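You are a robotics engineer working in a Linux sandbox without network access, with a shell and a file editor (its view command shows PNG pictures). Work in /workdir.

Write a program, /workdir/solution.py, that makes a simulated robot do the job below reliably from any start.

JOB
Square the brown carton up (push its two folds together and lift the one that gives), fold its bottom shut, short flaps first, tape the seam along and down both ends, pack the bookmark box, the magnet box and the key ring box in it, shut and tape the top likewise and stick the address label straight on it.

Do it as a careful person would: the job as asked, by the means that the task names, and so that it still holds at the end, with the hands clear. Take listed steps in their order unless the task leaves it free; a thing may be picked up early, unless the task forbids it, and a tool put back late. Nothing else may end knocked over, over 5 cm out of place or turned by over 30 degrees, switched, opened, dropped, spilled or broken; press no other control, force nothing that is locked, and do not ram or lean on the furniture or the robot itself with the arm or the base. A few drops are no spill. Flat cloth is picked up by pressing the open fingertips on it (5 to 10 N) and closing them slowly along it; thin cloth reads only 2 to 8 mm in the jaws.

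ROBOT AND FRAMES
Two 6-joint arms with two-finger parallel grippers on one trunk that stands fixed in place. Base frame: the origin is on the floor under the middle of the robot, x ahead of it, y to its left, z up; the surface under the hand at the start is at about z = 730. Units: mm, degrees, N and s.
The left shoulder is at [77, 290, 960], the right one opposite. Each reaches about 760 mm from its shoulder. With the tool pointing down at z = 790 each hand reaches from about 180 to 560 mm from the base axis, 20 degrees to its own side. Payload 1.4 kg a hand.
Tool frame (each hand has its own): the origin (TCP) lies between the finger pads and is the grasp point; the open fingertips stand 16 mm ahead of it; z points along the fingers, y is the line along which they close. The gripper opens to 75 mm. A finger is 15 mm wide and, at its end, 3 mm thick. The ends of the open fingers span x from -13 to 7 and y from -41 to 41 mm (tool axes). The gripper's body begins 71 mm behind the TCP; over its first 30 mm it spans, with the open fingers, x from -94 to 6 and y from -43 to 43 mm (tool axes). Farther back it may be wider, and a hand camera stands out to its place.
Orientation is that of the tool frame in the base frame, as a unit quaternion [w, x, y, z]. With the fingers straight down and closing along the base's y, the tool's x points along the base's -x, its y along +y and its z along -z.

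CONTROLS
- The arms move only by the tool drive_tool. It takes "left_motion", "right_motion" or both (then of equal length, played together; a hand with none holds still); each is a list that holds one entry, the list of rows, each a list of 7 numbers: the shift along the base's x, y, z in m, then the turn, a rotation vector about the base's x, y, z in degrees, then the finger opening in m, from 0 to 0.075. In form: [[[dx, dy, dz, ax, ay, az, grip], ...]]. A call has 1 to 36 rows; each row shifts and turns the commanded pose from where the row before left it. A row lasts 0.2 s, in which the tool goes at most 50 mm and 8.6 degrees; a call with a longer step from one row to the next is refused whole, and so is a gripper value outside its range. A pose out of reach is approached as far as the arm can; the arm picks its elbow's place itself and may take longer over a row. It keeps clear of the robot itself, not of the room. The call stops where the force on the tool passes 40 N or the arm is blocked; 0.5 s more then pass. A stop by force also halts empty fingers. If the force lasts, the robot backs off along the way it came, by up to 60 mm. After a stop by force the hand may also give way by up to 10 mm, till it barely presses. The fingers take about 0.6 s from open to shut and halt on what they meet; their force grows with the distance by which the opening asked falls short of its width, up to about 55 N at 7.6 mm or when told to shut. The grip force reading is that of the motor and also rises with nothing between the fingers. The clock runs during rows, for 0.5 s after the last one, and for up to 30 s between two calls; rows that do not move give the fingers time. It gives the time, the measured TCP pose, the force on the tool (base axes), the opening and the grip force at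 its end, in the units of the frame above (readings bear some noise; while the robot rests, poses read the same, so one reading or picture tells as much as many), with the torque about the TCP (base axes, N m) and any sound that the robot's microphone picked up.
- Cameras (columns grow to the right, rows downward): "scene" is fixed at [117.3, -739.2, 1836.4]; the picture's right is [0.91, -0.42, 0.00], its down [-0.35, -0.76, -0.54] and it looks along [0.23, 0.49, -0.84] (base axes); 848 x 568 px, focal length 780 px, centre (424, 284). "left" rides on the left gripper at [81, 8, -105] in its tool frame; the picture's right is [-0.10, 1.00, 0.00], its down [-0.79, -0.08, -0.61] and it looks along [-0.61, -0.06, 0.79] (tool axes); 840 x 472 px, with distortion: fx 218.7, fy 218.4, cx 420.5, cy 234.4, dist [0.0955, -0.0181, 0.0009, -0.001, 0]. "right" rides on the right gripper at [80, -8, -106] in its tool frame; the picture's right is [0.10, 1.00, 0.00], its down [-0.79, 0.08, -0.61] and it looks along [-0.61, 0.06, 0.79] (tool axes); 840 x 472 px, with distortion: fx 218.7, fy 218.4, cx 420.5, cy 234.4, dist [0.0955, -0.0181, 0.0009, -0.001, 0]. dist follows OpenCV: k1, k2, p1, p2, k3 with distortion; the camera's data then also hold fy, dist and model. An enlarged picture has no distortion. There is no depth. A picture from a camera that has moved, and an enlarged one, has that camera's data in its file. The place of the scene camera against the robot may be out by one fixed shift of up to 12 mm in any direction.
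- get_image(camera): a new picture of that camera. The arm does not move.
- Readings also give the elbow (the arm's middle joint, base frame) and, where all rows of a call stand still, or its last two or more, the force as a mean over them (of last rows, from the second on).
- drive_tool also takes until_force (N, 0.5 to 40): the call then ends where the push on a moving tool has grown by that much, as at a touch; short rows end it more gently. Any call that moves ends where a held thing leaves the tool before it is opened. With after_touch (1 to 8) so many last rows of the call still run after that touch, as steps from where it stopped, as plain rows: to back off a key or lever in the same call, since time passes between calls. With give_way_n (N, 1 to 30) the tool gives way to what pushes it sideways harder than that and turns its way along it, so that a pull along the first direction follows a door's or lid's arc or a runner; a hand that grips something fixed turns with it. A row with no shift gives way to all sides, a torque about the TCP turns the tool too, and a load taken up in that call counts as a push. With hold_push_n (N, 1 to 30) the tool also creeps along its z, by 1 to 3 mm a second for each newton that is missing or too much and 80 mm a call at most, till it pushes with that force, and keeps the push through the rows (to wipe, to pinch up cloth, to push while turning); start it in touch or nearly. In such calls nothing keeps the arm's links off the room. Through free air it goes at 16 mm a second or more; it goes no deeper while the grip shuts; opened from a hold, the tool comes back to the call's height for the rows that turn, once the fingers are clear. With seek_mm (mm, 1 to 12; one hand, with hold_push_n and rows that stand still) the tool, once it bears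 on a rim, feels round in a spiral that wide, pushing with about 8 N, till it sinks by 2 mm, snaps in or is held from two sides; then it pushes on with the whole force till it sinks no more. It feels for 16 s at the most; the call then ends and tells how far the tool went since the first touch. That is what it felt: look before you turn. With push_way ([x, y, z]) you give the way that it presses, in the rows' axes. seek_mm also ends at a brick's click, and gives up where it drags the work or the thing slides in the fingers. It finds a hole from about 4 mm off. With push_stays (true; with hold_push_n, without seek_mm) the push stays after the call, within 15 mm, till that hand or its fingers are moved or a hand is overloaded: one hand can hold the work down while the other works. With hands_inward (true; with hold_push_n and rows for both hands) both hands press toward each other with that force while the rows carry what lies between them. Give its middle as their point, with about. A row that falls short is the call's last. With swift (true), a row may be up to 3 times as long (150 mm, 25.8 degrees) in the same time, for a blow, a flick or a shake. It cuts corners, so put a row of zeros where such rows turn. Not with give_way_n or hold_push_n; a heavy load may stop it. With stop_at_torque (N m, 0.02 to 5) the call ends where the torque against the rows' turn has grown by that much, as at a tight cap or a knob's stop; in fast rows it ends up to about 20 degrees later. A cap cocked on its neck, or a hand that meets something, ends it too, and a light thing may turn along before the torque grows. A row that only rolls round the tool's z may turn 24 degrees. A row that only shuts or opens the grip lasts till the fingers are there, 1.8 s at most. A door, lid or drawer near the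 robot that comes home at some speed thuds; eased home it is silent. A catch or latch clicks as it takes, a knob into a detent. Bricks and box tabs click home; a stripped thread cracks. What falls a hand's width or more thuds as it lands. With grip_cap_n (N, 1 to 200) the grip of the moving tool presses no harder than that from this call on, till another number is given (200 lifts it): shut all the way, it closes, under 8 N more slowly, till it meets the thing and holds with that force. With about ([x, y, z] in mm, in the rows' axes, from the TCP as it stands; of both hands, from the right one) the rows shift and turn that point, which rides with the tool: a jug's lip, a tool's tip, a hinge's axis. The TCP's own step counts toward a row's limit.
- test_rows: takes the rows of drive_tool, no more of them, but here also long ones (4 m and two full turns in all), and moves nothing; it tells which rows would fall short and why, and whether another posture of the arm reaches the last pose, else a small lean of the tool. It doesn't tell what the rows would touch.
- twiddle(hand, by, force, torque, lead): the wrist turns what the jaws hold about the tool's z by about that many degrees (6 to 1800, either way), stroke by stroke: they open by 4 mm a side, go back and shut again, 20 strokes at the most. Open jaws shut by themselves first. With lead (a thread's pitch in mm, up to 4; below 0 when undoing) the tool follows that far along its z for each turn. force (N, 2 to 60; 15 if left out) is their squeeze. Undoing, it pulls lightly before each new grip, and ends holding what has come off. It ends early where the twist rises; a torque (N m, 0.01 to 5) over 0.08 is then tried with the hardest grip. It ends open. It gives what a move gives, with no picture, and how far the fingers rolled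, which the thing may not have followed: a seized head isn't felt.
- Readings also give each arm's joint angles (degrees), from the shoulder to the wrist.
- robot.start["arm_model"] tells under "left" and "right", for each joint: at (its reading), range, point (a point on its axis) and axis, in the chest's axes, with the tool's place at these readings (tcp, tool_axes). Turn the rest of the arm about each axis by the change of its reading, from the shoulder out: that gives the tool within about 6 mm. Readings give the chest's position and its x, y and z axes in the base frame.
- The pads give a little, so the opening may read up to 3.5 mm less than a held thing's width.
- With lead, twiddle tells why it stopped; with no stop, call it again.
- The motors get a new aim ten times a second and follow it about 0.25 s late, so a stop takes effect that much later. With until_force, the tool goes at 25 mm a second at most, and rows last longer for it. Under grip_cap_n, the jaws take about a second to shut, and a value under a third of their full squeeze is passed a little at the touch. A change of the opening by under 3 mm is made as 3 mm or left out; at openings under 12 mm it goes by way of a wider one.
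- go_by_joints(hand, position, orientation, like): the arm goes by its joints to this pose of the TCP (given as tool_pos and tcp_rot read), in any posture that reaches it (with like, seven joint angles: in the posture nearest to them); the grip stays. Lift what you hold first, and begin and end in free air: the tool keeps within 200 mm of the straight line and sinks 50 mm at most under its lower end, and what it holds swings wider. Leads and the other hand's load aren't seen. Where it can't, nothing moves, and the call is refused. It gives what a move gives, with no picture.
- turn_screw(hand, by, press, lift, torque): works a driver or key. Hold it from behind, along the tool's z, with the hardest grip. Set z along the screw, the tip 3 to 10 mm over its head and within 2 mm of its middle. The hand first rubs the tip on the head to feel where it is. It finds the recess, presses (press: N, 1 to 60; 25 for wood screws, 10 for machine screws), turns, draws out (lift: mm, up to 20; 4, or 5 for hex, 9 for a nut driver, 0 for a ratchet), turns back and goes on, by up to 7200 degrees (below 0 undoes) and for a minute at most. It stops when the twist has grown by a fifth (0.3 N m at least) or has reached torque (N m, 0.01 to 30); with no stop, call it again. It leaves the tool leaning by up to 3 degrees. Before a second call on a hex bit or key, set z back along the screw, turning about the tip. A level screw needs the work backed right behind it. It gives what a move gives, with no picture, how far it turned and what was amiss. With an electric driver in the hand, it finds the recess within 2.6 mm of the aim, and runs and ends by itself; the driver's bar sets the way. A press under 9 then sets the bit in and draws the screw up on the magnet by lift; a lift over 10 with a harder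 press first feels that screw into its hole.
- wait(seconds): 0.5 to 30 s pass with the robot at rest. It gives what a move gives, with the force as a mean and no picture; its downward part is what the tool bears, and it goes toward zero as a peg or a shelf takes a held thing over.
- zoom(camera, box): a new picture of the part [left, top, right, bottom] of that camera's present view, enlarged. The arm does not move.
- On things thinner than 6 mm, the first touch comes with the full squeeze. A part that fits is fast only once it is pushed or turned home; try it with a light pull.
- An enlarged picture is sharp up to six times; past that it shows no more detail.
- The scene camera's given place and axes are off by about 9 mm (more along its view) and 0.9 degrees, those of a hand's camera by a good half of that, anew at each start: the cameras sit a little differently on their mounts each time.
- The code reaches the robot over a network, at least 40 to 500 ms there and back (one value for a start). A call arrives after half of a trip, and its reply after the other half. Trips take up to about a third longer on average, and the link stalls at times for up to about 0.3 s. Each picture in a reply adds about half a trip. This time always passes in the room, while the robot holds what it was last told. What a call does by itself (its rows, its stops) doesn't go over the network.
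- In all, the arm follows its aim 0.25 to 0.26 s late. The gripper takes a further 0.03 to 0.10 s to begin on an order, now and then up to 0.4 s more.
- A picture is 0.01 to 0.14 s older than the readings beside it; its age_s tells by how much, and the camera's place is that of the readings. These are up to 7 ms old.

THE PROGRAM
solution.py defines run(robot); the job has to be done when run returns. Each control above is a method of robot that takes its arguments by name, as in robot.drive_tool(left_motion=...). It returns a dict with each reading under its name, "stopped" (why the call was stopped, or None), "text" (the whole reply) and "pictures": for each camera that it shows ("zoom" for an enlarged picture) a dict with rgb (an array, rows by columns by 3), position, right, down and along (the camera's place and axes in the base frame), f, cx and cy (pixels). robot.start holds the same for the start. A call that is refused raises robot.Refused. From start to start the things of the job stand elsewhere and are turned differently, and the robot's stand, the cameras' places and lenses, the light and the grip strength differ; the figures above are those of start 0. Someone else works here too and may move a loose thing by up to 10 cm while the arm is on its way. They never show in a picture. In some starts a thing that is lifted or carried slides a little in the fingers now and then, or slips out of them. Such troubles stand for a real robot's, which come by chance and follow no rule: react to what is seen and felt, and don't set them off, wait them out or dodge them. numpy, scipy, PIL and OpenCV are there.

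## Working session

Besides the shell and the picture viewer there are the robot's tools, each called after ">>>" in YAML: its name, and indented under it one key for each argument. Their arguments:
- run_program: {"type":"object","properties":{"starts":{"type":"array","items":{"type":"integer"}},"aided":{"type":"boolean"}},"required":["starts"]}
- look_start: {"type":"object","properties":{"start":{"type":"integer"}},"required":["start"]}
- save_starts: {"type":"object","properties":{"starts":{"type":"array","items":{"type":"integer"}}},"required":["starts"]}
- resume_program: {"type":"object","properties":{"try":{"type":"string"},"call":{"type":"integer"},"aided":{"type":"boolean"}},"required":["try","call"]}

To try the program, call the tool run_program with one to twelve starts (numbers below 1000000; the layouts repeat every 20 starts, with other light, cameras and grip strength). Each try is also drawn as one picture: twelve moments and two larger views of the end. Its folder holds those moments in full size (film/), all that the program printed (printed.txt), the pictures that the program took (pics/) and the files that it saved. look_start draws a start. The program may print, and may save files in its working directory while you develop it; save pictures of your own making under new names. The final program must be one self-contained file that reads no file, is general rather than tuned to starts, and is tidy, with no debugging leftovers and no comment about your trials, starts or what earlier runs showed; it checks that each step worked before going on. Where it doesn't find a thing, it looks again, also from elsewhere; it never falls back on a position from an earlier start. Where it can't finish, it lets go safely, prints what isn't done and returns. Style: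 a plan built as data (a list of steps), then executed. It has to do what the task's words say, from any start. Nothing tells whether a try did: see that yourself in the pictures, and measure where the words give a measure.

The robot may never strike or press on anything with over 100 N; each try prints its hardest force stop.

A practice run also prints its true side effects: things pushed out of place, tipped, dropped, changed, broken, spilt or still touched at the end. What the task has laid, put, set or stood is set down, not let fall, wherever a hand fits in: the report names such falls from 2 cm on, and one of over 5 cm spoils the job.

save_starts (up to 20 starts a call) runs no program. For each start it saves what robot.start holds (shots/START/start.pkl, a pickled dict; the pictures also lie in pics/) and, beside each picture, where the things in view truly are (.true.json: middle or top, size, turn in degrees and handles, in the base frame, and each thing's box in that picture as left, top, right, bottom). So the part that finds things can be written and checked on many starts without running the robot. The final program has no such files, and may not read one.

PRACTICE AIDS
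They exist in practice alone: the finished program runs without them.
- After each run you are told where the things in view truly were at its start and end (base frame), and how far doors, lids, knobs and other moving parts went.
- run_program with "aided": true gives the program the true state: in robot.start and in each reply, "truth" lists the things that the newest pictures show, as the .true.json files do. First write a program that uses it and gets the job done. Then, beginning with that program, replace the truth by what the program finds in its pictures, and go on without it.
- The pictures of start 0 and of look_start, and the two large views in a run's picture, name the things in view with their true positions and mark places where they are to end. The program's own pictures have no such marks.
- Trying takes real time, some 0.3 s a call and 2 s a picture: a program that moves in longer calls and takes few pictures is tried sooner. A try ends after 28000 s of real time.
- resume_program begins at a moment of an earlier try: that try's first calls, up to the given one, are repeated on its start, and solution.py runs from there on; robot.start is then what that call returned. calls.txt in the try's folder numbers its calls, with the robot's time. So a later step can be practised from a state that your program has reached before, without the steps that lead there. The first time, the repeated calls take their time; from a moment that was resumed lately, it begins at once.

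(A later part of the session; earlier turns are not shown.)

View /workdir/w/a.png

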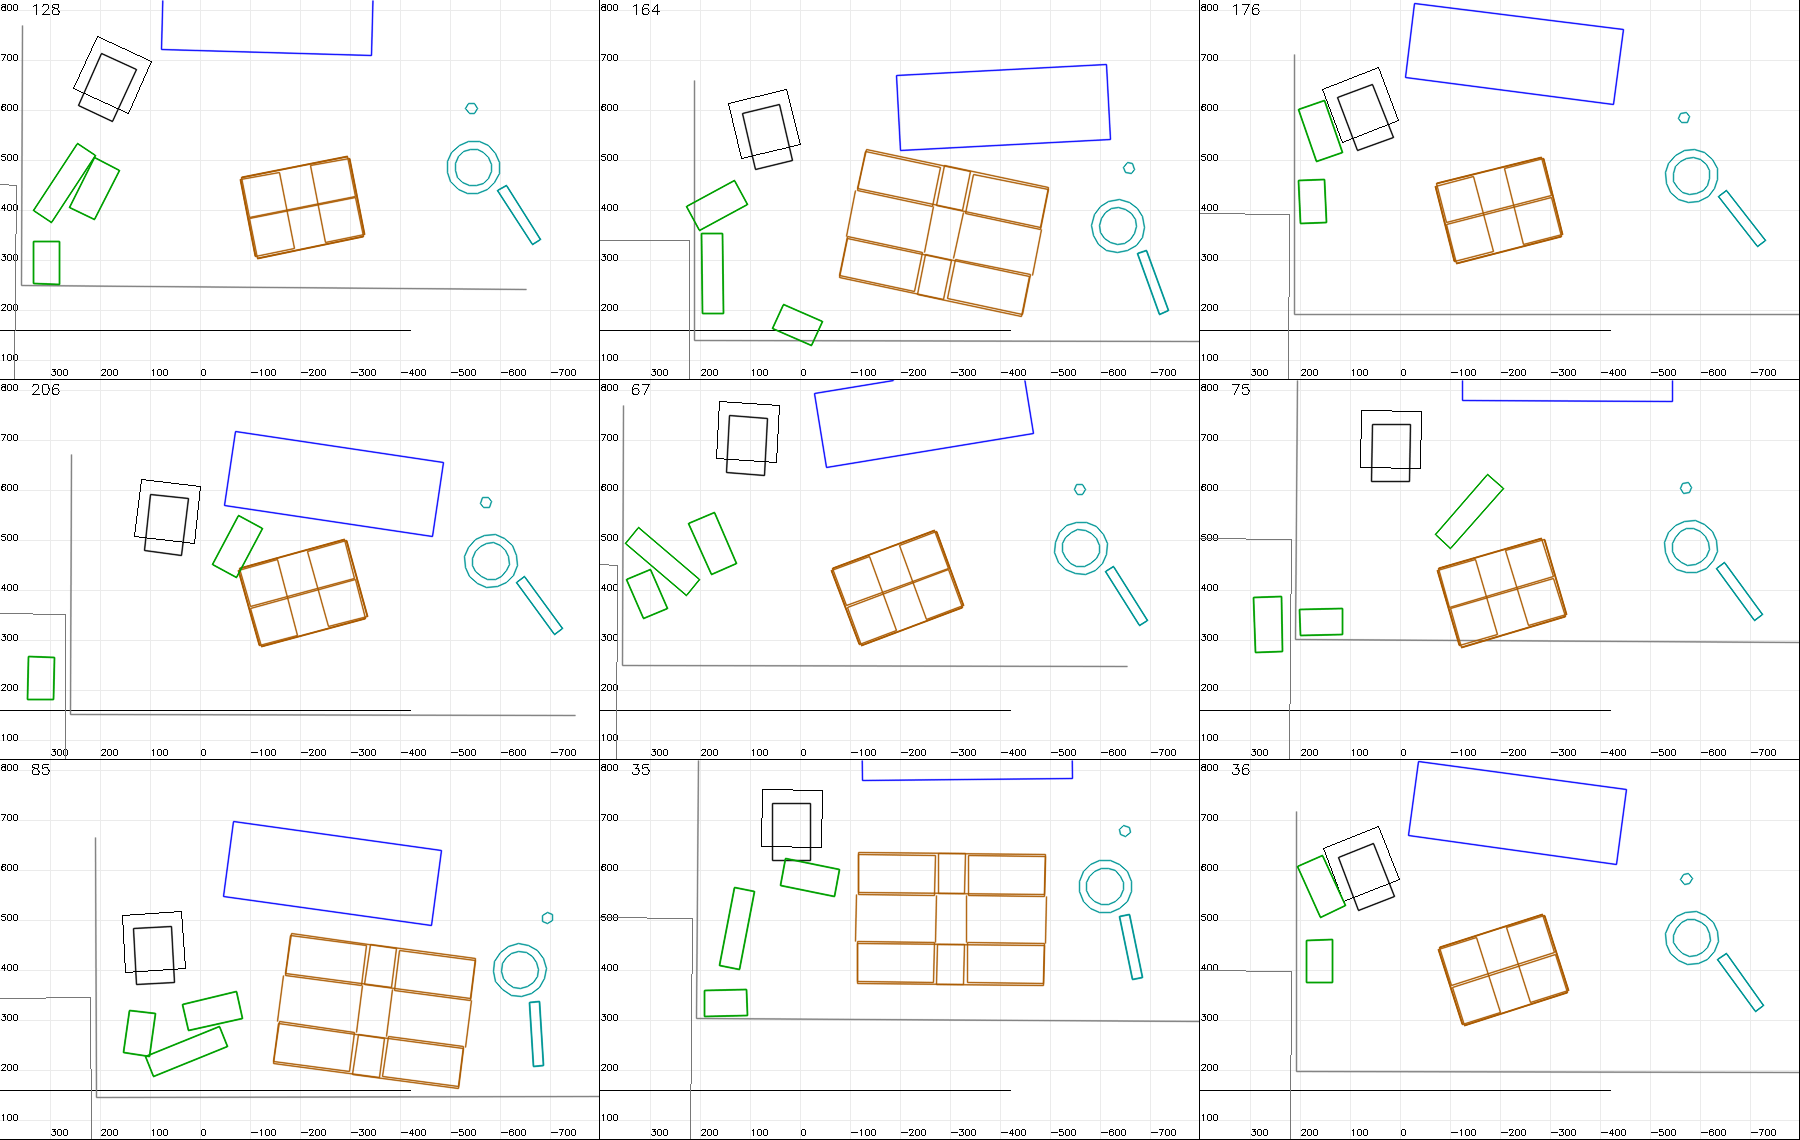

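```bash
cd /workdir/dev && pkill -f dry4.py; cat /tmp/nA.txt /tmp/nB.txt | grep -c clean; cat /tmp/nA.txt /tmp/nB.txt | grep -v clean | cut -c1-150 | grep -v "^128\|^164\|^176\|^206\|^67\|^75\|^85\|^129"; grep -n "^def between" -A8 ../fin/*.py; grep -n "^def best" -A16 ../fin/a_geometry.py; python3 - <<'E'
from ed import sub
sub('g','''            return moves
    raise Trouble("there is no room to set the boxes aside")
''','''            return moves
    raise HemmedIn("there is no room to set the boxes aside", sorted(BOXES, key=lambda name: job.space(job.things[name], name)))
''')
sub('g','''def pass_on(job, hand, name, handy):
    """Has a hand lay a box at a place that is handy for the other hand, by as wide a margin as can be had."""
    spots = nearest_first(both_ways(18, 7), both_ways(15, 4), (0, 20, 40, 60))
    spots = [job.things[name].laid(job.things["table"], vec(350 + x, y, 0), yaw * SIDE[hand]) for x, y, yaw in spots]
    for wanted in (14, 10, 6):
''','''def pass_on(job, taker, name, handy):
    """Lays a box at a place that is handy for one hand, by as wide a margin as can be had."""
    spots = nearest_first(both_ways(18, 7), both_ways(15, 4), (0, 20, 40, 60))
    spots = [job.things[name].laid(job.things["table"], vec(350 + x, y, 0), -yaw * SIDE[taker]) for x, y, yaw in spots]
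    for hand, wanted in itertools.product((OTHER[taker], taker), (14, 10, 6)):
''')
sub('g','''    raise Trouble(f"the {name} can't be taken where it lies")
''','''    raise HemmedIn(f"the {name} can't be taken where it lies", [name])
''')
sub('g','pass_on(job, RIGHT, name, lambda place, wanted','pass_on(job, LEFT, name, lambda place, wanted')
sub('l','pass_on(job, LEFT, name, lambda place, wanted','pass_on(job, RIGHT, name, lambda place, wanted')
sub('g','''def clear_boxes(job):''','''def free_places(job, name):
    """The places that a box can be slid to, and where a hand can take it."""
    box, table = job.things[name], job.things["table"]
    tight = min(job.space(box, name), 8) - 2
    for x, y in nearest_first(both_ways(25, 7), both_ways(25, 7))[1:]:
        place = box.placed(box.centre + (x, y, 0), box.yaw)
        if (job.space(place, name) > 16 and {table.level(point) for point in place.outline} == {table.level(box.centre)}
                and all(job.space(stage, name) > tight for stage in between(box, place, 8))
                and any(any(box_grasps(job, hand, name, place, 9)) for hand in HANDS)):
            yield place


def slide_free(job, names):
    """Slides one of these boxes, which no hand can get round, into the open under the fingertips."""
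    def on_top(box, tool):
        return tip_at(box.at(0, 0, box.size[2] / 2 + 2), tool)

    def score(slide, floor):
        name, place, hand, tool = slide
        return rig.ease([{hand: on_top(box, tool).up(up)} for box in [job.things[name], *between(job.things[name], place, 3)]
                         for up in (0, 35)], [name], floor)

    rig = job.rig
    slides = ((name, place, hand, leaning(heading(place.centre - SHOULDER[hand]) + turn, tilt))
              for name in names for place in itertools.islice(free_places(job, name), 10) for hand in HANDS
              for turn, tilt in nearest_first(both_ways(30, 3), (15, 0, 30, -15, 45, -30)))
    name, place, hand, tool = choose(slides, score, f"slide the {names[0]} free", enough=12)
    job.park(OTHER[hand])
    job.approach(name, {hand: on_top(job.things[name], tool).up(35)})
    rig.move({hand: on_top(job.things[name], tool).up(20)})
    rig.settle(hand)
    touch = rig.feel_down(hand, 40, 5)
    there = touch.moved(at_height(place.centre - job.things[name].centre, 0))
    rig.move({hand: touch.pushing(-5 * UP)}, {hand: there.pushing(-5 * UP)}, speed=8)
    job.things[name] = place
    rig.move({hand: there}, {hand: there.up(35)})
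    job.find(name, hand)


def clear_boxes(job):''')
sub('z','''def take_stock(job):''','''def take_stock(job, trouble):''')
sub('z','''    for name in [name for name in BOXES if name in job.things]:''','''    if isinstance(trouble, HemmedIn):
        slide_free(job, trouble.names)
    for name in [name for name in BOXES if name in job.things]:''')
sub('z','''    tries, troubled = TRIES, False
    while tries > 0:
        try:
            if troubled:
                take_stock(job)
            troubled = False
''','''    tries, last_trouble = TRIES, None
    while tries > 0:
        try:
            if last_trouble:
                take_stock(job, last_trouble)
            last_trouble = None
''')
sub('z','''            tries, troubled = tries - 0.25, any(map(job.busy, HANDS))''','''            tries, last_trouble = tries - 0.25, news if any(map(job.busy, HANDS)) else last_trouble''')
sub('z','''            tries, troubled = tries - 1, True''','''            tries, last_trouble = tries - 1, trouble''')
sub('z','TRIES = 4','TRIES = 5')
E
grep -n "^class Trouble" -A14 ../fin/a_geometry.py
```

```text
151
../fin/h_open.py:21:def between(a, b, count):
../fin/h_open.py-22-    """Places on the way from one place of a thing to another, which is the last."""
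../fin/h_open.py-23-    return [b.placed(a.centre + (b.centre - a.centre) * share, a.yaw + wrap(b.yaw - a.yaw) * share)
../fin/h_open.py-24-            for share in np.arange(1, count + 1) / count]
../fin/h_open.py-25-
../fin/h_open.py-26-
../fin/h_open.py-27-def swung(shear):
../fin/h_open.py-28-    """How far the lying carton's right fold has come from where it lay flat."""
../fin/h_open.py-29-    c, s = cos_sin(shear)
138:def best(options, score, enough=math.inf):
139-    """The best option and its score; score(option, floor) may give up below the floor."""
140-    winner, floor = None, -math.inf
141-    for option in options:
142-        value = score(option, floor)
143-        if value > floor:
144-            winner, floor = option, value
145-            if floor >= enough:
146-                break
147-    return winner, floor
148-
149-
150-# ---------------------------------------------------------------- kinematics
151-
152-SHOULDER = {LEFT: vec(60, 300, 960), RIGHT: vec(60, -300, 960)}
153-LIMITS = np.array([[-148, 173], [-88, 118], [2, 175], [-88, 88], [2, 178], [-118, 118]], float)
154-STIFFNESS = vec(300, 300, 280, 17, 15, 12)  # N m per radian, of the motors
27:class Trouble(Exception):
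28-    """A step did not go as it should."""
29-
30-
31-class Blocked(Trouble):
32-    """There is no way to a goal."""
33-
34-
35-class Moved(Trouble):
36-    """A thing is not where the step was planned for."""
37-
38-
39-# ---------------------------------------------------------------- geometry
40-
41-def vec(*values):
```

```bash
cd /workdir/fin && grep -n "class Moved" -A6 a_geometry.py; grep -n "HemmedIn" *.py; wc -l *.py
```

```text
35:class Moved(Trouble):
36-    """A thing is not where the step was planned for."""
37-
38-
39-# ---------------------------------------------------------------- geometry
40-
41-def vec(*values):
g_clear.py:157:    raise HemmedIn("there is no room to set the boxes aside", sorted(BOXES, key=lambda name: job.space(job.things[name], name)))
g_clear.py:169:    raise HemmedIn(f"the {name} can't be taken where it lies", [name])
z_plan.py:71:    if isinstance(trouble, HemmedIn):
   249 a_geometry.py
   445 b_rig.py
   240 c_sight.py
   348 d_things.py
   274 e_find.py
   280 f_job.py
   357 g_clear.py
   301 h_open.py
   271 i_fold.py
   175 j_tape.py
   187 k_turn.py
    86 l_pack.py
   175 m_label.py
   115 z_plan.py
  3503 total
```

```bash
cd /workdir/fin && cat g_clear.py
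```

```text
# ---------------------------------------------------------------- picking things up and making room

WORK_EDGE = 85  # the carton is worked on to the right of this y
GUN_EDGE = -520  # the tape gun waits to the right of this y
GRASP_HEIGHT = 22
LEAN_LIFT = 0.6  # mm per degree, which keeps the lower finger off the table
Grasp = namedtuple("Grasp", "tilt offset flip lean rise", defaults=(0,))
Grasp.__doc__ = """How a box is taken across its width: the tool's tilt and place along it, its heading, its
lean across it, and how much higher than usual it stays."""
BOX_GRASPS = [Grasp(*values, lean) for lean in (0, 12, -12) for values in nearest_first(both_ways(10, 4), (0, 15, -15), (0, 180))]


def box_aim(box, grasp):
    """The open hand round a box."""
    height = GRASP_HEIGHT - box.size[2] / 2 - 0.1 * abs(grasp.tilt) + LEAN_LIFT * abs(grasp.lean) + grasp.rise
    rotation = box.rotation @ rx(grasp.lean) @ leaning(grasp.flip, grasp.tilt)
    return Aim(box.at(grasp.offset, 0, height), rotation, min(75.0, box.size[1] + 18 + 0.5 * abs(grasp.lean)))


def grasp_ease(job, hand, name, box, grasp, floor):
    aim = box_aim(box, grasp)
    least = job.rig.ease([{hand: aim}, {hand: aim.up(60)}], [name], floor)
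    if box.floor < TABLE_Z + 15:
        tips = np.array([aim.point + aim.rotation @ (x, y * (aim.grip / 2 + 3), 0) for x in (-15, 3) for y in (1, -1)])
        least = min(least, gaps(tips, stacked([job.things["table"].desk()])).min())
    return least


def pick_box(job, hand, name, grasp):
    rig = job.rig
    job.approach(name, {hand: box_aim(job.things[name], grasp).up(job.things[name].size[2] + 32).gripping(75.0)})
    box = job.things[name]
    aim = box_aim(box, grasp)
    rig.move({hand: aim.moved((box.size[2] + 8) * box.rotation[:, 2])})
    rig.settle(hand)
    if rig.move({hand: aim}, speed=5, touch=7):
        rig.move({hand: aim.up(60)})
        job.find(name, hand)
        raise Trouble(f"the fingers met something beside the {name}")
    rig.settle(hand)
    rig.grip([hand], 0.0, 14)
    if not -7 < rig[hand].gap() - box.size[1] < 3 + 0.5 * abs(grasp.lean):
        rig.grip([hand], aim.grip)
        rig.move({hand: aim.up(60)})
        raise Trouble(f"the {name} is not between the fingers")
    job.take(hand, name, box_aim(box, grasp._replace(lean=0)).up(LEAN_LIFT * abs(grasp.lean)), box.size[1] - 2)
    lift_off(job, hand)


def lift_off(job, hand):
    """Raises the hand's load, drawing it away from anything that overhangs it."""
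    arm = job.rig[hand]
    ways = ([arm.aim.up(18), arm.aim.moved((x, y, 30)), arm.aim.moved((x, y, 55))] for x, y in nearest_first((0, -12, -24), both_ways(12, 2)))
    way = best(ways, lambda aims, floor: job.rig.ease([{hand: aim, "cargo": {hand: arm.cargo}} for aim in aims[1:]], (), floor), 12)[0]
    job.rig.move(*({hand: aim} for aim in way), speed=12)


def way_out(aim):
    """Two aims that take the open hand off a thing. A finger that lies under it is drawn out first."""
    if abs(aim.rotation[2, 1]) < 0.7:
        return [aim.up(45), aim.up(80)]
    drawn = aim.moved(-45 * unit(at_height(aim.rotation[:, 2], 0)))
    return [drawn, drawn.up(70)]


def set_down(job, hand, target):
    """Lowers what the hand holds onto the target's place and lets go of it."""
    rig, arm = job.rig, job.rig[hand]
    aim = arm.cargo.aim_for(target)
    rig.move({hand: aim.up(14)}, speed=12)
    arm.correct(0.85, UP)
    rig.move({hand: aim.up(6)}, speed=4)
    rig.move({hand: aim}, speed=3, grip_cap_n=14)
    opening = min(75.0, job.loads[hand].gap + (38 if isinstance(target, Gun) else 20))
    job.leave(hand, target)
    rig.grip([hand], opening)
    rig.move(*({hand: stage} for stage in way_out(arm.aim)), loose=True)


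def put_back(job, hand):
    """Sets the hand's load down where it was taken from."""
    origin = job.loads[hand].origin
    job.rig.travel({hand: job.rig[hand].cargo.aim_for(origin).up(60)}, speed=30)
    set_down(job, hand, origin)


def move_box(job, hand, name, target, grasp):
    rig = job.rig
    job.park(OTHER[hand])
    pick_box(job, hand, name, grasp)
    there = box_aim(target, grasp._replace(lean=0))
    rig.travel({hand: there.up(55).gripping(0.0)}, speed=30)
    set_down(job, hand, target)
    rig.grip([hand], 75.0)
    if not job.glance(name, [hand]):
        job.find(name, hand)


def box_grasps(job, hand, name, box, least=2):
    """The grasps by which a hand can take a box, each with its margin."""
    grasps = ((grasp, grasp_ease(job, hand, name, box, grasp, least)) for grasp in BOX_GRASPS)
    return ((grasp, margin) for grasp, margin in grasps if margin > least)


def best_move(job, hand, name, targets, enough=12):
    """The first of the targets that a box can be moved to with ease: the target and grasp, and the margin."""
    grasps = list(itertools.islice(box_grasps(job, hand, name, job.things[name]), 30))

    def score(option, floor):
        target, (grasp, margin) = option
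        return margin if margin <= floor else min(margin, grasp_ease(job, hand, name, target, grasp._replace(lean=0), floor))

    option, margin = best(itertools.product(targets, grasps), score, min(enough, max([0] + [m for _, m in grasps])))
    return option and (option[0], option[1][0]), margin


def box_places(job, name):
    """Free places for a box left of the work, the most out of the way first."""
    box, table = job.things[name], job.things["table"]
    solids, places = job.rig.solids("table", name), []
    for x, y, yaw in itertools.product(range(30, 400, 15), range(-220, 170, 12), (0, 90, 30, -30)):
        place = box.laid(table, table.at(x, y, 0), yaw)
        local = (place.outline - table.centre) @ table.rotation
        if place.floor > TABLE_Z + 15:
            safe = local[:, 0].max() < 205 and x < 165 and local[:, 1].min() > 5 and y > 45
        else:
            safe = table.overhang(place.outline) < 12 and gaps(place.outline, stacked([table.desk()])).min() > 12
        jaws = np.array([place.at(k, side * (box.size[1] / 2 + 14), 0) for k in (-15, 15) for side in (1, -1)])
        if (safe and place.outline[:, 1].min() > WORK_EDGE + 15 and place.centre[0] > 215
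                and gaps(place.outline, solids).min() > 19 and gaps(jaws, solids).min() > 10):
            places.append((max(-y, y / 2 + 60) + 0.15 * x + 0.2 * abs(yaw), place))
    places = [place for _, place in sorted(places, key=lambda entry: entry[0])][:120]
    return [place.varied("turn", flip) for place in places for flip in (0, 180)]


def staging(job, names):
    """Moves that get these boxes out of the way one after the other, or None."""
    before, moves = dict(job.things), []
    for name in names:
        move, margin = best_move(job, LEFT, name, box_places(job, name))
        if margin < 2:
            break
        moves.append((name, *move))
        job.things[name] = move[0]
    job.things.update(before)
    return moves if len(moves) == len(names) else None


def clearing(job, names):
    """The fewest moves that get these boxes out of the way."""
    for order in (order for count in range(4) for order in itertools.permutations(BOXES, count)):
        moves = staging(job, order) if set(names) <= set(order) else None
        if moves is not None:
            return moves
    raise HemmedIn("there is no room to set the boxes aside", sorted(BOXES, key=lambda name: job.space(job.things[name], name)))


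def pass_on(job, taker, name, handy):
    """Lays a box at a place that is handy for one hand, by as wide a margin as can be had."""
    spots = nearest_first(both_ways(18, 7), both_ways(15, 4), (0, 20, 40, 60))
    spots = [job.things[name].laid(job.things["table"], vec(350 + x, y, 0), -yaw * SIDE[taker]) for x, y, yaw in spots]
    for hand, wanted in itertools.product((OTHER[taker], taker), (14, 10, 6)):
        places = itertools.islice((place for place in spots if job.space(place, name) > wanted + 8 and handy(place, wanted)), 30)
        move, margin = best_move(job, hand, name, [place.varied("turn", flip) for place in places for flip in (0, 180)])
        if margin >= wanted / 3:
            return move_box(job, hand, name, *move)
    raise HemmedIn(f"the {name} can't be taken where it lies", [name])


def pass_to_left(job, name):
    pass_on(job, LEFT, name, lambda place, wanted: any(box_grasps(job, LEFT, name, place, wanted - 2)))


def lay_flat(job, name):
    """Takes a fallen box off what it has come to lie on."""
    moves = staging(job, [name])
    if moves:
        move_box(job, LEFT, *moves[0])
    else:
        pass_to_left(job, name)


def free_places(job, name):
    """The places that a box can be slid to, and where a hand can take it."""
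    box, table = job.things[name], job.things["table"]
    tight = min(job.space(box, name), 8) - 2
    for x, y in nearest_first(both_ways(25, 7), both_ways(25, 7))[1:]:
        place = box.placed(box.centre + (x, y, 0), box.yaw)
        if (job.space(place, name) > 16 and {table.level(point) for point in place.outline} == {table.level(box.centre)}
                and all(job.space(stage, name) > tight for stage in between(box, place, 8))
                and any(any(box_grasps(job, hand, name, place, 9)) for hand in HANDS)):
            yield place


def slide_free(job, names):
    """Slides one of these boxes, which no hand can get round, into the open under the fingertips."""
    def on_top(box, tool):
        return tip_at(box.at(0, 0, box.size[2] / 2 + 2), tool)

    def score(slide, floor):
        name, place, hand, tool = slide
        return rig.ease([{hand: on_top(box, tool).up(up)} for box in [job.things[name], *between(job.things[name], place, 3)]
                         for up in (0, 35)], [name], floor)

    rig = job.rig
    slides = ((name, place, hand, leaning(heading(place.centre - SHOULDER[hand]) + turn, tilt))
              for name in names for place in itertools.islice(free_places(job, name), 10) for hand in HANDS
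              for turn, tilt in nearest_first(both_ways(30, 3), (15, 0, 30, -15, 45, -30)))
    name, place, hand, tool = choose(slides, score, f"slide the {names[0]} free", enough=12)
    job.park(OTHER[hand])
    job.approach(name, {hand: on_top(job.things[name], tool).up(35)})
    rig.move({hand: on_top(job.things[name], tool).up(20)})
    rig.settle(hand)
    touch = rig.feel_down(hand, 40, 5)
    there = touch.moved(at_height(place.centre - job.things[name].centre, 0))
    rig.move({hand: touch.pushing(-5 * UP)}, {hand: there.pushing(-5 * UP)}, speed=8)
    job.things[name] = place
    rig.move({hand: there}, {hand: there.up(35)})
    job.find(name, hand)


def clear_boxes(job):
    """Has the left hand set aside the boxes that lie in the carton's way. The right hand passes it those that it can't take."""
    for _ in range(3):
        in_the_way = [name for name in BOXES if job.things[name].outline[:, 1].min() < WORK_EDGE]
        near = [name for name in in_the_way if any(box_grasps(job, LEFT, name, job.things[name]))]
        for name, target, grasp in clearing(job, near):
            move_box(job, LEFT, name, target, grasp)
        for name in sorted(set(in_the_way) - set(near)):
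            pass_to_left(job, name)


# -- the tape gun

GunGrasp = namedtuple("GunGrasp", "along tilt roll lean")
GunGrasp.__doc__ = "Where along its handle the gun is taken, and the tool's tilt along it, its roll, and its lean across it."
WORKING_GRASP = GunGrasp(-38, 18, 180, 0)
FLAT_LEAN = 68  # reaches farthest, and lets the gun be turned over
GUN_GRASPS = [GunGrasp(*values, lean) for lean in (0, 22, -22, FLAT_LEAN, -FLAT_LEAN)
              for values in nearest_first((-66, -88, -110), (14, 2, 26, -10, 40, -25, -40), (0, 180))]


def gun_aim(gun, grasp):
    """The open hand round the gun's handle, with the lower finger clear of the table."""
    rotation = gun.rotation @ rx(grasp.lean - gun.over) @ leaning(0, grasp.tilt, grasp.roll)
    return Aim(gun.at(grasp.along, -17, 0), rotation, 60.0).up(0.08 * abs(grasp.lean)).back(0.08 * abs(grasp.lean))


def gun_ease(job, gun, grasp, floor):
    aim = gun_aim(gun, grasp)
    return job.rig.ease([{RIGHT: stage, "at": gun} for stage in (aim, *way_out(aim))], [GUN], floor)


def pick_gun(job, grasp):
    rig = job.rig
    job.approach(GUN, {RIGHT: way_out(gun_aim(job.things[GUN], grasp))[-1].gripping(75.0)})
    aim = gun_aim(job.things[GUN], grasp)
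    near, clear = ({RIGHT: stage} for stage in way_out(aim))
    rig.move(near)
    rig.settle(RIGHT)
    if rig.move({RIGHT: aim}, speed=5, touch=7):
        rig.move(near, clear)
        raise Trouble("the fingers met something beside the tape gun's handle")
    rig.settle(RIGHT)
    rig.grip([RIGHT], 0.0)
    if not 17 < rig[RIGHT].gap() < 26 + min(20, 0.5 * abs(wrap(grasp.lean - job.things[GUN].over, 0, 180))):
        rig.grip([RIGHT], aim.grip)
        rig.move(near, clear)
        raise Trouble("the tape gun's handle is not between the fingers")
    job.take(RIGHT, GUN, rig[RIGHT].here(), 22)


def turned_grasp(grasp, gun, target):
    """A grasp of the gun once that lies as the target does; None if the hand would then come from below."""
    lean = wrap(90 * round(grasp.lean / 90) + target.over - gun.over) if target.over != gun.over else grasp.lean
    return grasp._replace(lean=float(np.clip(lean, -FLAT_LEAN, FLAT_LEAN))) if abs(lean) <= 90 else None


def gun_move(job, gun, targets):
    """The first of the targets that a gun can be moved to, with the grasp as it is before and after; and the margin."""
    leeway = np.clip(-job.space(gun, GUN, overhang=200), 0, 12)  # where it lies against something, the fingers may touch that too
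    grasps = [(grasp, leeway + gun_ease(job, gun, grasp, 2 - leeway)) for grasp in GUN_GRASPS
              if gun.at(grasp.along, -17, 0)[2] > TABLE_Z + 25]
    grasps = [(grasp, margin) for grasp, margin in grasps if margin > 2]
    moves = ((target, grasp, turned_grasp(grasp, gun, target), margin) for target in targets for grasp, margin in grasps)
    move, margin = best((move for move in moves if move[2]), lambda move, floor: min(move[3], gun_ease(job, move[0], move[2], floor)),
                        min(11, max([0] + [margin for _, margin in grasps])))
    return move and move[:3], margin


def shift_gun(job, targets):
    """Moves the gun to one of the targets: just off the table, unless it has to be turned over or to pass something."""
    rig, gun = job.rig, job.things[GUN]
    move, margin = gun_move(job, gun, targets)
    if margin < 2:
        raise Trouble("there is no room to move the tape gun")
    target, before, after = move
    low = gun.over == target.over and min(job.space(stage, GUN, overhang=200) for stage in between(gun, target, 8)) > 0
    pick_gun(job, before)
    job.gun_home = job.gun_home or job.loads[RIGHT].origin
    there = gun_aim(target, after).gripping(0.0)
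    if low:
        rig.move({RIGHT: rig[RIGHT].aim.up(18)}, {RIGHT: there.up(18)}, speed=10, turn=4)
    else:
        lift_off(job, RIGHT)
        rig.travel({RIGHT: there.up(75)}, speed=20)
        rig.move({RIGHT: there.up(35)}, speed=8)
        rig[RIGHT].cargo = target.seen_from(there)
    set_down(job, RIGHT, target)
    job.find(GUN, RIGHT)


def readiness(job, gun, floor=0):
    """By what margin the gun lies out of the carton's way, and so that it can be taken for taping."""
    if gun.over != FACE_UP:
        return -100
    least = min(job.space(gun, GUN, overhang=70) / 2, 12 + (GUN_EDGE - gun.outline[:, 1].max()) / 5)
    for grasp in (GUN_GRASPS[0], WORKING_GRASP):
        least = min(least, gun_ease(job, gun, grasp, floor)) if least > floor else least
    return least


def lies_ready(job):
    return readiness(job, job.things[GUN]) > 0


def stopovers(job, ready):
    """Free places between the gun and where it is to lie ready, from which it can be moved on to there."""
    gun = job.things[GUN]
    for over, stage, turn in itertools.product(dict.fromkeys((FACE_UP, gun.over)), between(gun, ready, 3)[::-1], both_ways(30, 6)[:-1]):
        place = resting_gun(stage.centre, ready.yaw + turn, over)
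        onward = [ready] if over == FACE_UP else [ready.placed(ready.centre, ready.yaw + turn) for turn in both_ways(30, 2)]
        if job.space(place, GUN, overhang=70) > 10 and gun_move(job, place, onward)[1] > 10:
            yield place


def ready_gun(job):
    """Lays the gun ready for taping, in as many moves as that takes."""
    job.find(GUN, RIGHT)
    spots = itertools.product(range(280, 480, 20), range(-700, -520, 10), (35, 45, 55))
    places = sorted((resting_gun(vec(x, y, 0), yaw) for x, y, yaw in spots), key=partial(displacement, job.gun_home or job.things[GUN]))
    for _ in range(5):
        if job.gun_home is not None and lies_ready(job):
            return
        ready = choose(places, partial(readiness, job), "lay the tape gun ready", enough=11.5)
        direct = gun_move(job, job.things[GUN], [ready])[1] > 6
        shift_gun(job, itertools.chain([ready], () if direct else stopovers(job, ready)))
    raise Trouble("the tape gun does not come to lie ready")


def return_gun(job):
    job.find(GUN, RIGHT)
    shift_gun(job, [job.gun_home])
    if displacement(job.things[GUN], job.gun_home) > 25:
        raise Trouble("the tape gun is not where it was to be set down")
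```

```bash
cd /workdir/fin && cat z_plan.py
```

```text
# ---------------------------------------------------------------- the plan

Step = namedtuple("Step", "words action arguments", defaults=((),))
PLAN = [
    Step("find the things", survey),
    Step("set the boxes aside", clear_boxes),
    Step("lay the tape gun ready", ready_gun),
    Step("square the carton up", square_up),
    Step("stand it bottom up", stand_up),
    Step("set it square", set_square),
    Step("fold the bottom's short flaps", fold_shorts),
    Step("fold the bottom's long flaps", fold_longs),
    Step("tape the bottom", tape),
    Step("check the bottom's tape", check_tape),
    Step("set the carton sideways", set_sideways),
    Step("tip it over", tip_over),
    Step("stand it on its bottom", stand_on_bottom),
    *(Step(f"pack the {name}", pack, (name,)) for name in BOXES),
    Step("bring the carton before the robot", bring_before),
    Step("fold the top's short flaps", fold_shorts),
    Step("fold the top's long flaps", fold_longs),
    Step("tape the top", tape),
    Step("check the top's tape", check_tape),
    Step("stick the label on", stick_label),
    Step("press it down", press_label),
    Step("check the label", check_label),
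    Step("put the tape gun back", return_gun),
]
TRIES = 5


def back_off(job, hand):
    """Lets go of the carton and takes the hand away from it."""
    arm = job.rig[hand]
    here = arm.here().gripping(max(arm.gap(), min(arm.gap() + 25, 75.0) * (arm.read("finger_force") > 4)))
    outs = [here.back(back).moved((ahead, 0, 0)) for back, ahead in ((50, 0), (25, 0), (0, 0), (0, 15))]
    ways = [[here, out, out.up(up)] for out in outs for up in (50, 20, 0)]
    way = best(ways, lambda aims, floor: min(map(arm.freedom, aims[1:])), 0)[0]
    try:
        job.rig.move(*({hand: aim} for aim in way), speed=12, loose=True)
    except Trouble as trouble:
        print(f"Backing off: {trouble}.")


def free_hands(job, keep=()):
    """After a trouble: notes what has slipped out, sets down what has not, and looks for what fell."""
    rig = job.rig
    rig.take_reading(rig.robot.wait(seconds=1))
    for hand, load in list(job.loads.items()):
        if rig[hand].gap() < load.gap - 6:
            below = rig[hand].cargo.carried(rig[hand].here())
            job.leave(hand, load.origin.placed(below.centre, below.yaw))
            job.lost[load.name] = hand
    for hand in HANDS:
        if hand not in job.loads and not (hand == LEFT and job.holding) and norm(rig[hand].aim.tcp - PARK[hand].tcp) > 20:
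            back_off(job, hand)
    for hand in [hand for hand, load in job.loads.items() if load.name not in keep]:
        put_back(job, hand)
    for name, hand in list(job.lost.items()):
        job.find(name, hand, afresh=True)
        del job.lost[name]


def take_stock(job, trouble):
    """After a trouble: frees the hands, looks at the carton anew, and sees to a box or tape gun that has fallen badly."""
    free_hands(job, [LABEL])
    if job.gun_home is not None and not job.holding:
        job.find(CARTON, RIGHT, afresh=True)
    if isinstance(trouble, HemmedIn):
        slide_free(job, trouble.names)
    for name in [name for name in BOXES if name in job.things]:
        if job.things[name].propped(job.things["table"]) and not lies_in(job.carton, job.things[name]):
            lay_flat(job, name)
    if job.gun_home is not None and not job.labelled and not lies_ready(job):
        ready_gun(job)


def attempt(job, step):
    """Tries a step a few times, and tells whether it was done."""
    tries, last_trouble = TRIES, None
    while tries > 0:
        try:
            if last_trouble:
                take_stock(job, last_trouble)
            last_trouble = None
            step.action(job, *step.arguments)
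            return True
        except Moved as news:
            print(f"About to {step.words}: {news}.")
            tries, last_trouble = tries - 0.25, news if any(map(job.busy, HANDS)) else last_trouble
        except (Trouble, job.rig.robot.Refused) as trouble:
            print(f"Trying to {step.words}: {trouble}.")
            tries, last_trouble = tries - 1, trouble
    return False


def give_up(job):
    job.holding, job.lost = False, {}
    try:
        free_hands(job)
        job.park(*HANDS)
    except (Trouble, job.rig.robot.Refused) as trouble:
        print(f"Letting go: {trouble}.")


def run(robot):
    job = Job(robot)
    for number, step in enumerate(PLAN):
        if not attempt(job, step):
            give_up(job)
            print("Not done: " + "; ".join(step.words for step in PLAN[number:]) + ".")
            return
    print("The carton is packed, taped shut and labelled.")
```

```bash
cd /workdir/dev && python3 - <<'E'
from ed import sub
sub('a','''    """A thing is not where the step was planned for."""
''','''    """A thing is not where the step was planned for."""


class HemmedIn(Trouble):
    """One of the named boxes has to be slid into the open before the step can go on."""

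    def __init__(self, message, names):
        super().__init__(message)
        self.names = names
''')
E
./bld; cat N; cat dry4.py | head -120; timeout 560 python3 dry4.py 35 36 67 75 85
```

```text
#!/bin/bash
# N FIRST LAST : noisy dry runs
cd /workdir/dev
timeout ${TO:-570} python3 dry4.py $(seq $1 2 $2) > /tmp/nA.txt 2>&1 &
timeout ${TO:-570} python3 dry4.py $(seq $(($1+1)) 2 $2) > /tmp/nB.txt 2>&1
wait; cat /tmp/nA.txt /tmp/nB.txt | grep -v clean | sort -n; echo clean: $(cat /tmp/nA.txt /tmp/nB.txt | grep -c clean)
"""dry4.py SEEDS... : whole job on a mock with scatter, moved things and slips; layout = seed % 20"""
from dry3 import *
import dry3
mod._log=open(os.devnull,'w'); OUT=[]; mod.print=lambda *a: OUT.append(f'{M.step}:'+a[0].split(': ',1)[-1][:70])
TRUE={}; SEEN={}
def kind(t): return {Carton:(4,2.2),Box:(3.5,2),Gun:(5,2)}.get(type(t),(0,0))
def accept(job,name,fit,doubt=0):
    t=fit.thing
    if name in TRUE: t=TRUE.pop(name)
    else:
        s=SEEN.get(name,t); a,b=kind(t)
        if displacement(s,t)<0.5 or norm(s.centre-t.centre)<0.01 and name in BOXES: a,b=a/4,b/5
        t=t.placed(t.centre+R.normal(size=3)*a,t.yaw+R.normal()*b)
    SEEN[name]=t; return mod._accept(job,name,Fit(t,1,1000))
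Job.accept=accept; Job.search=lambda job,name,views: Fit(job.things[name],1,1000)
def lands(job,name,t,reach,turn,least):
    tb=job.things['table']
    for k in range(300):
        d=rz(R.uniform(0,360))[:,0]*R.uniform(*reach)*(1+k/100*(turn>0)); p=t.placed(t.centre+d,t.yaw+R.normal()*turn)
        if isinstance(t,Box):
            p=p.laid(tb,p.centre,p.yaw)
            if len({tb.level(o) for o in p.outline})>1 or (not turn and p.floor!=t.floor): continue
        if gaps(p.outline,job.rig.solids('table',name)).min()>least and (tb.overhang(p.outline)<20 or getattr(p,'floor',0)>745): return p
_app=Job.approach
def approach(job,name,goals,*a,**k):
    if M.moves and (name in BOXES or name==GUN or name==CARTON and M.step==3 and job.carton.shear<10) and R.random()<0.15:
        p=lands(job,name,job.things[name],(40,100),0,15)
        if p: M.moves-=1; TRUE[name]=p; OUT.append(f'{M.step}:MOVE {name[:4]}{p.centre[:2].round().astype(int).tolist()}')
    _app(job,name,goals,*a,**k)
Job.approach=approach
class Slippy(Mock):
    def drive_tool(s,**k):
        for h,l in s.job.loads.items():
            if s.slips and l.name in BOXES and h+'_motion' in k and len(k[h+'_motion'][0])>5 and sys._getframe(2).f_code.co_name=='follow' and R.random()<0.2:
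                rows=k[h+'_motion'][0]; r=super().drive_tool(**{h+'_motion':[rows[:R.integers(1,len(rows))]]})
                b=s.job.rig[h].cargo.carried(Aim(*s.job.rig[h].pose(np.delete(r[h+'_joint angles'],2)),0)); p=lands(s.job,l.name,l.origin.placed(b.centre,b.yaw),(0,50),25,0.5)
                if p is None: break
                s.slips-=1; TRUE[l.name]=p; OUT.append(f'{s.step}:SLIP {l.name[:4]}{p.centre[:2].round().astype(int).tolist()}{p.yaw:.0f}'); r[h+'_finger_gap']=0; r['stopped']='left the tool'; return r
        return super().drive_tool(**k)
if __name__=='__main__':
  for seed in map(int,sys.argv[1:]):
    R=np.random.default_rng(seed); job=upgrade(surveyed(seed%20)); M=job.rig.robot=Slippy(job); M.moves=int(R.random()<.7); M.slips=int(R.random()<float(os.environ.get('SL',.5))); OUT.clear(); TRUE.clear(); SEEN.clear(); t0=time.process_time(); res='ok'
    job.rig.random=np.random.default_rng(seed); sh=R.normal(size=3)*3
    for n,t in job.things.items(): job.things[n]=t.placed(t.centre+sh+R.normal(size=3)*1.5,t.yaw+R.normal()*.4*(n!='table'))
    SEEN.update(job.things)
    for k in range(1,25):
        M.step=k; job.rig.robot=None; dump(job,f'/tmp/off/pre{seed}.pkl'); job.rig.robot=M
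        try: ok=mod._attempt(job,PLAN[k])
        except Exception as e: ok=False; OUT.append(f'CRASH {e!r:.90} '+' '.join(f'{f.name}:{f.lineno}' for f in traceback.extract_tb(e.__traceback__)[-4:]))
        if not ok: res=f'FAIL {k}'; job.rig.robot=None; dump(job,f'/tmp/off/fail{seed}.pkl'); break
    else: os.remove(f'/tmp/off/pre{seed}.pkl')
    O=[o for o in dict.fromkeys(OUT) if not o.endswith(('has moved.','left the tool.'))]; W=[f'[{k[0]}{k[1]} {k[2]} {v[0]:.0f} {v[1]}]' for k,v in M.worst.items() if v[0]<-1]
    if res!='ok' or W or any('MOVE' not in o and 'SLIP' not in o for o in O): print(seed,f'L{seed%20}',res,f'{time.process_time()-t0:.0f}s',' | '.join(O),*W,flush=True)
    else: print(seed,'clean',flush=True)
35 L15 ok 31s 1:MOVE magn[586, -19] | 1:the magnet box can't be taken where it lies. | 13:SLIP book[426, 20]23
36 L16 FAIL 14 15s 1:SLIP magn[568, 158]24 | 14:the magnet box can't be taken where it lies. | 14:no room to slide the magnet box free.
67 L7 ok 18s 1:MOVE magn[494, 176] | 1:SLIP key [392, 307]23 | 13:the bookmark box can't be taken where it lies.
75 clean
85 L5 ok 82s 1:SLIP book[238, 28]-68 | 1:there is no room to set the boxes aside.
```

```bash
cd /workdir/dev && (timeout 560 python3 dry4.py 128 129 164 > /tmp/a.txt 2>&1 &  timeout 560 python3 dry4.py 176 206; wait; cat /tmp/a.txt); cat /tmp/c8.py; python3 /tmp/c8.py 36
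```

```text
176 L16 ok 17s 1:SLIP magn[559, 160]19 | 14:the magnet box can't be taken where it lies.
206 L6 ok 31s 14:SLIP magn[488, -74]-28 | 14:the magnet box can't be taken where it lies.
128 L8 ok 17s 1:SLIP magn[444, 212]-26 | 13:the bookmark box can't be taken where it lies. | 14:MOVE magn[529, 201]
129 L9 ok 38s 1:MOVE book[393, 181] | 13:SLIP book[324, -60]7 | 13:the bookmark box can't be taken where it lies.
164 L4 ok 40s 1:SLIP magn[410, 167]119 | 1:MOVE key [171, 6] | 1:the key ring box can't be taken where it lies.
import sys; sys.path.insert(0,'/workdir/dev')
from top import *
save(tile([top(undump(open(f'/tmp/off/fail{a}.pkl','rb').read()).things,a) for a in sys.argv[1:]],3))
```

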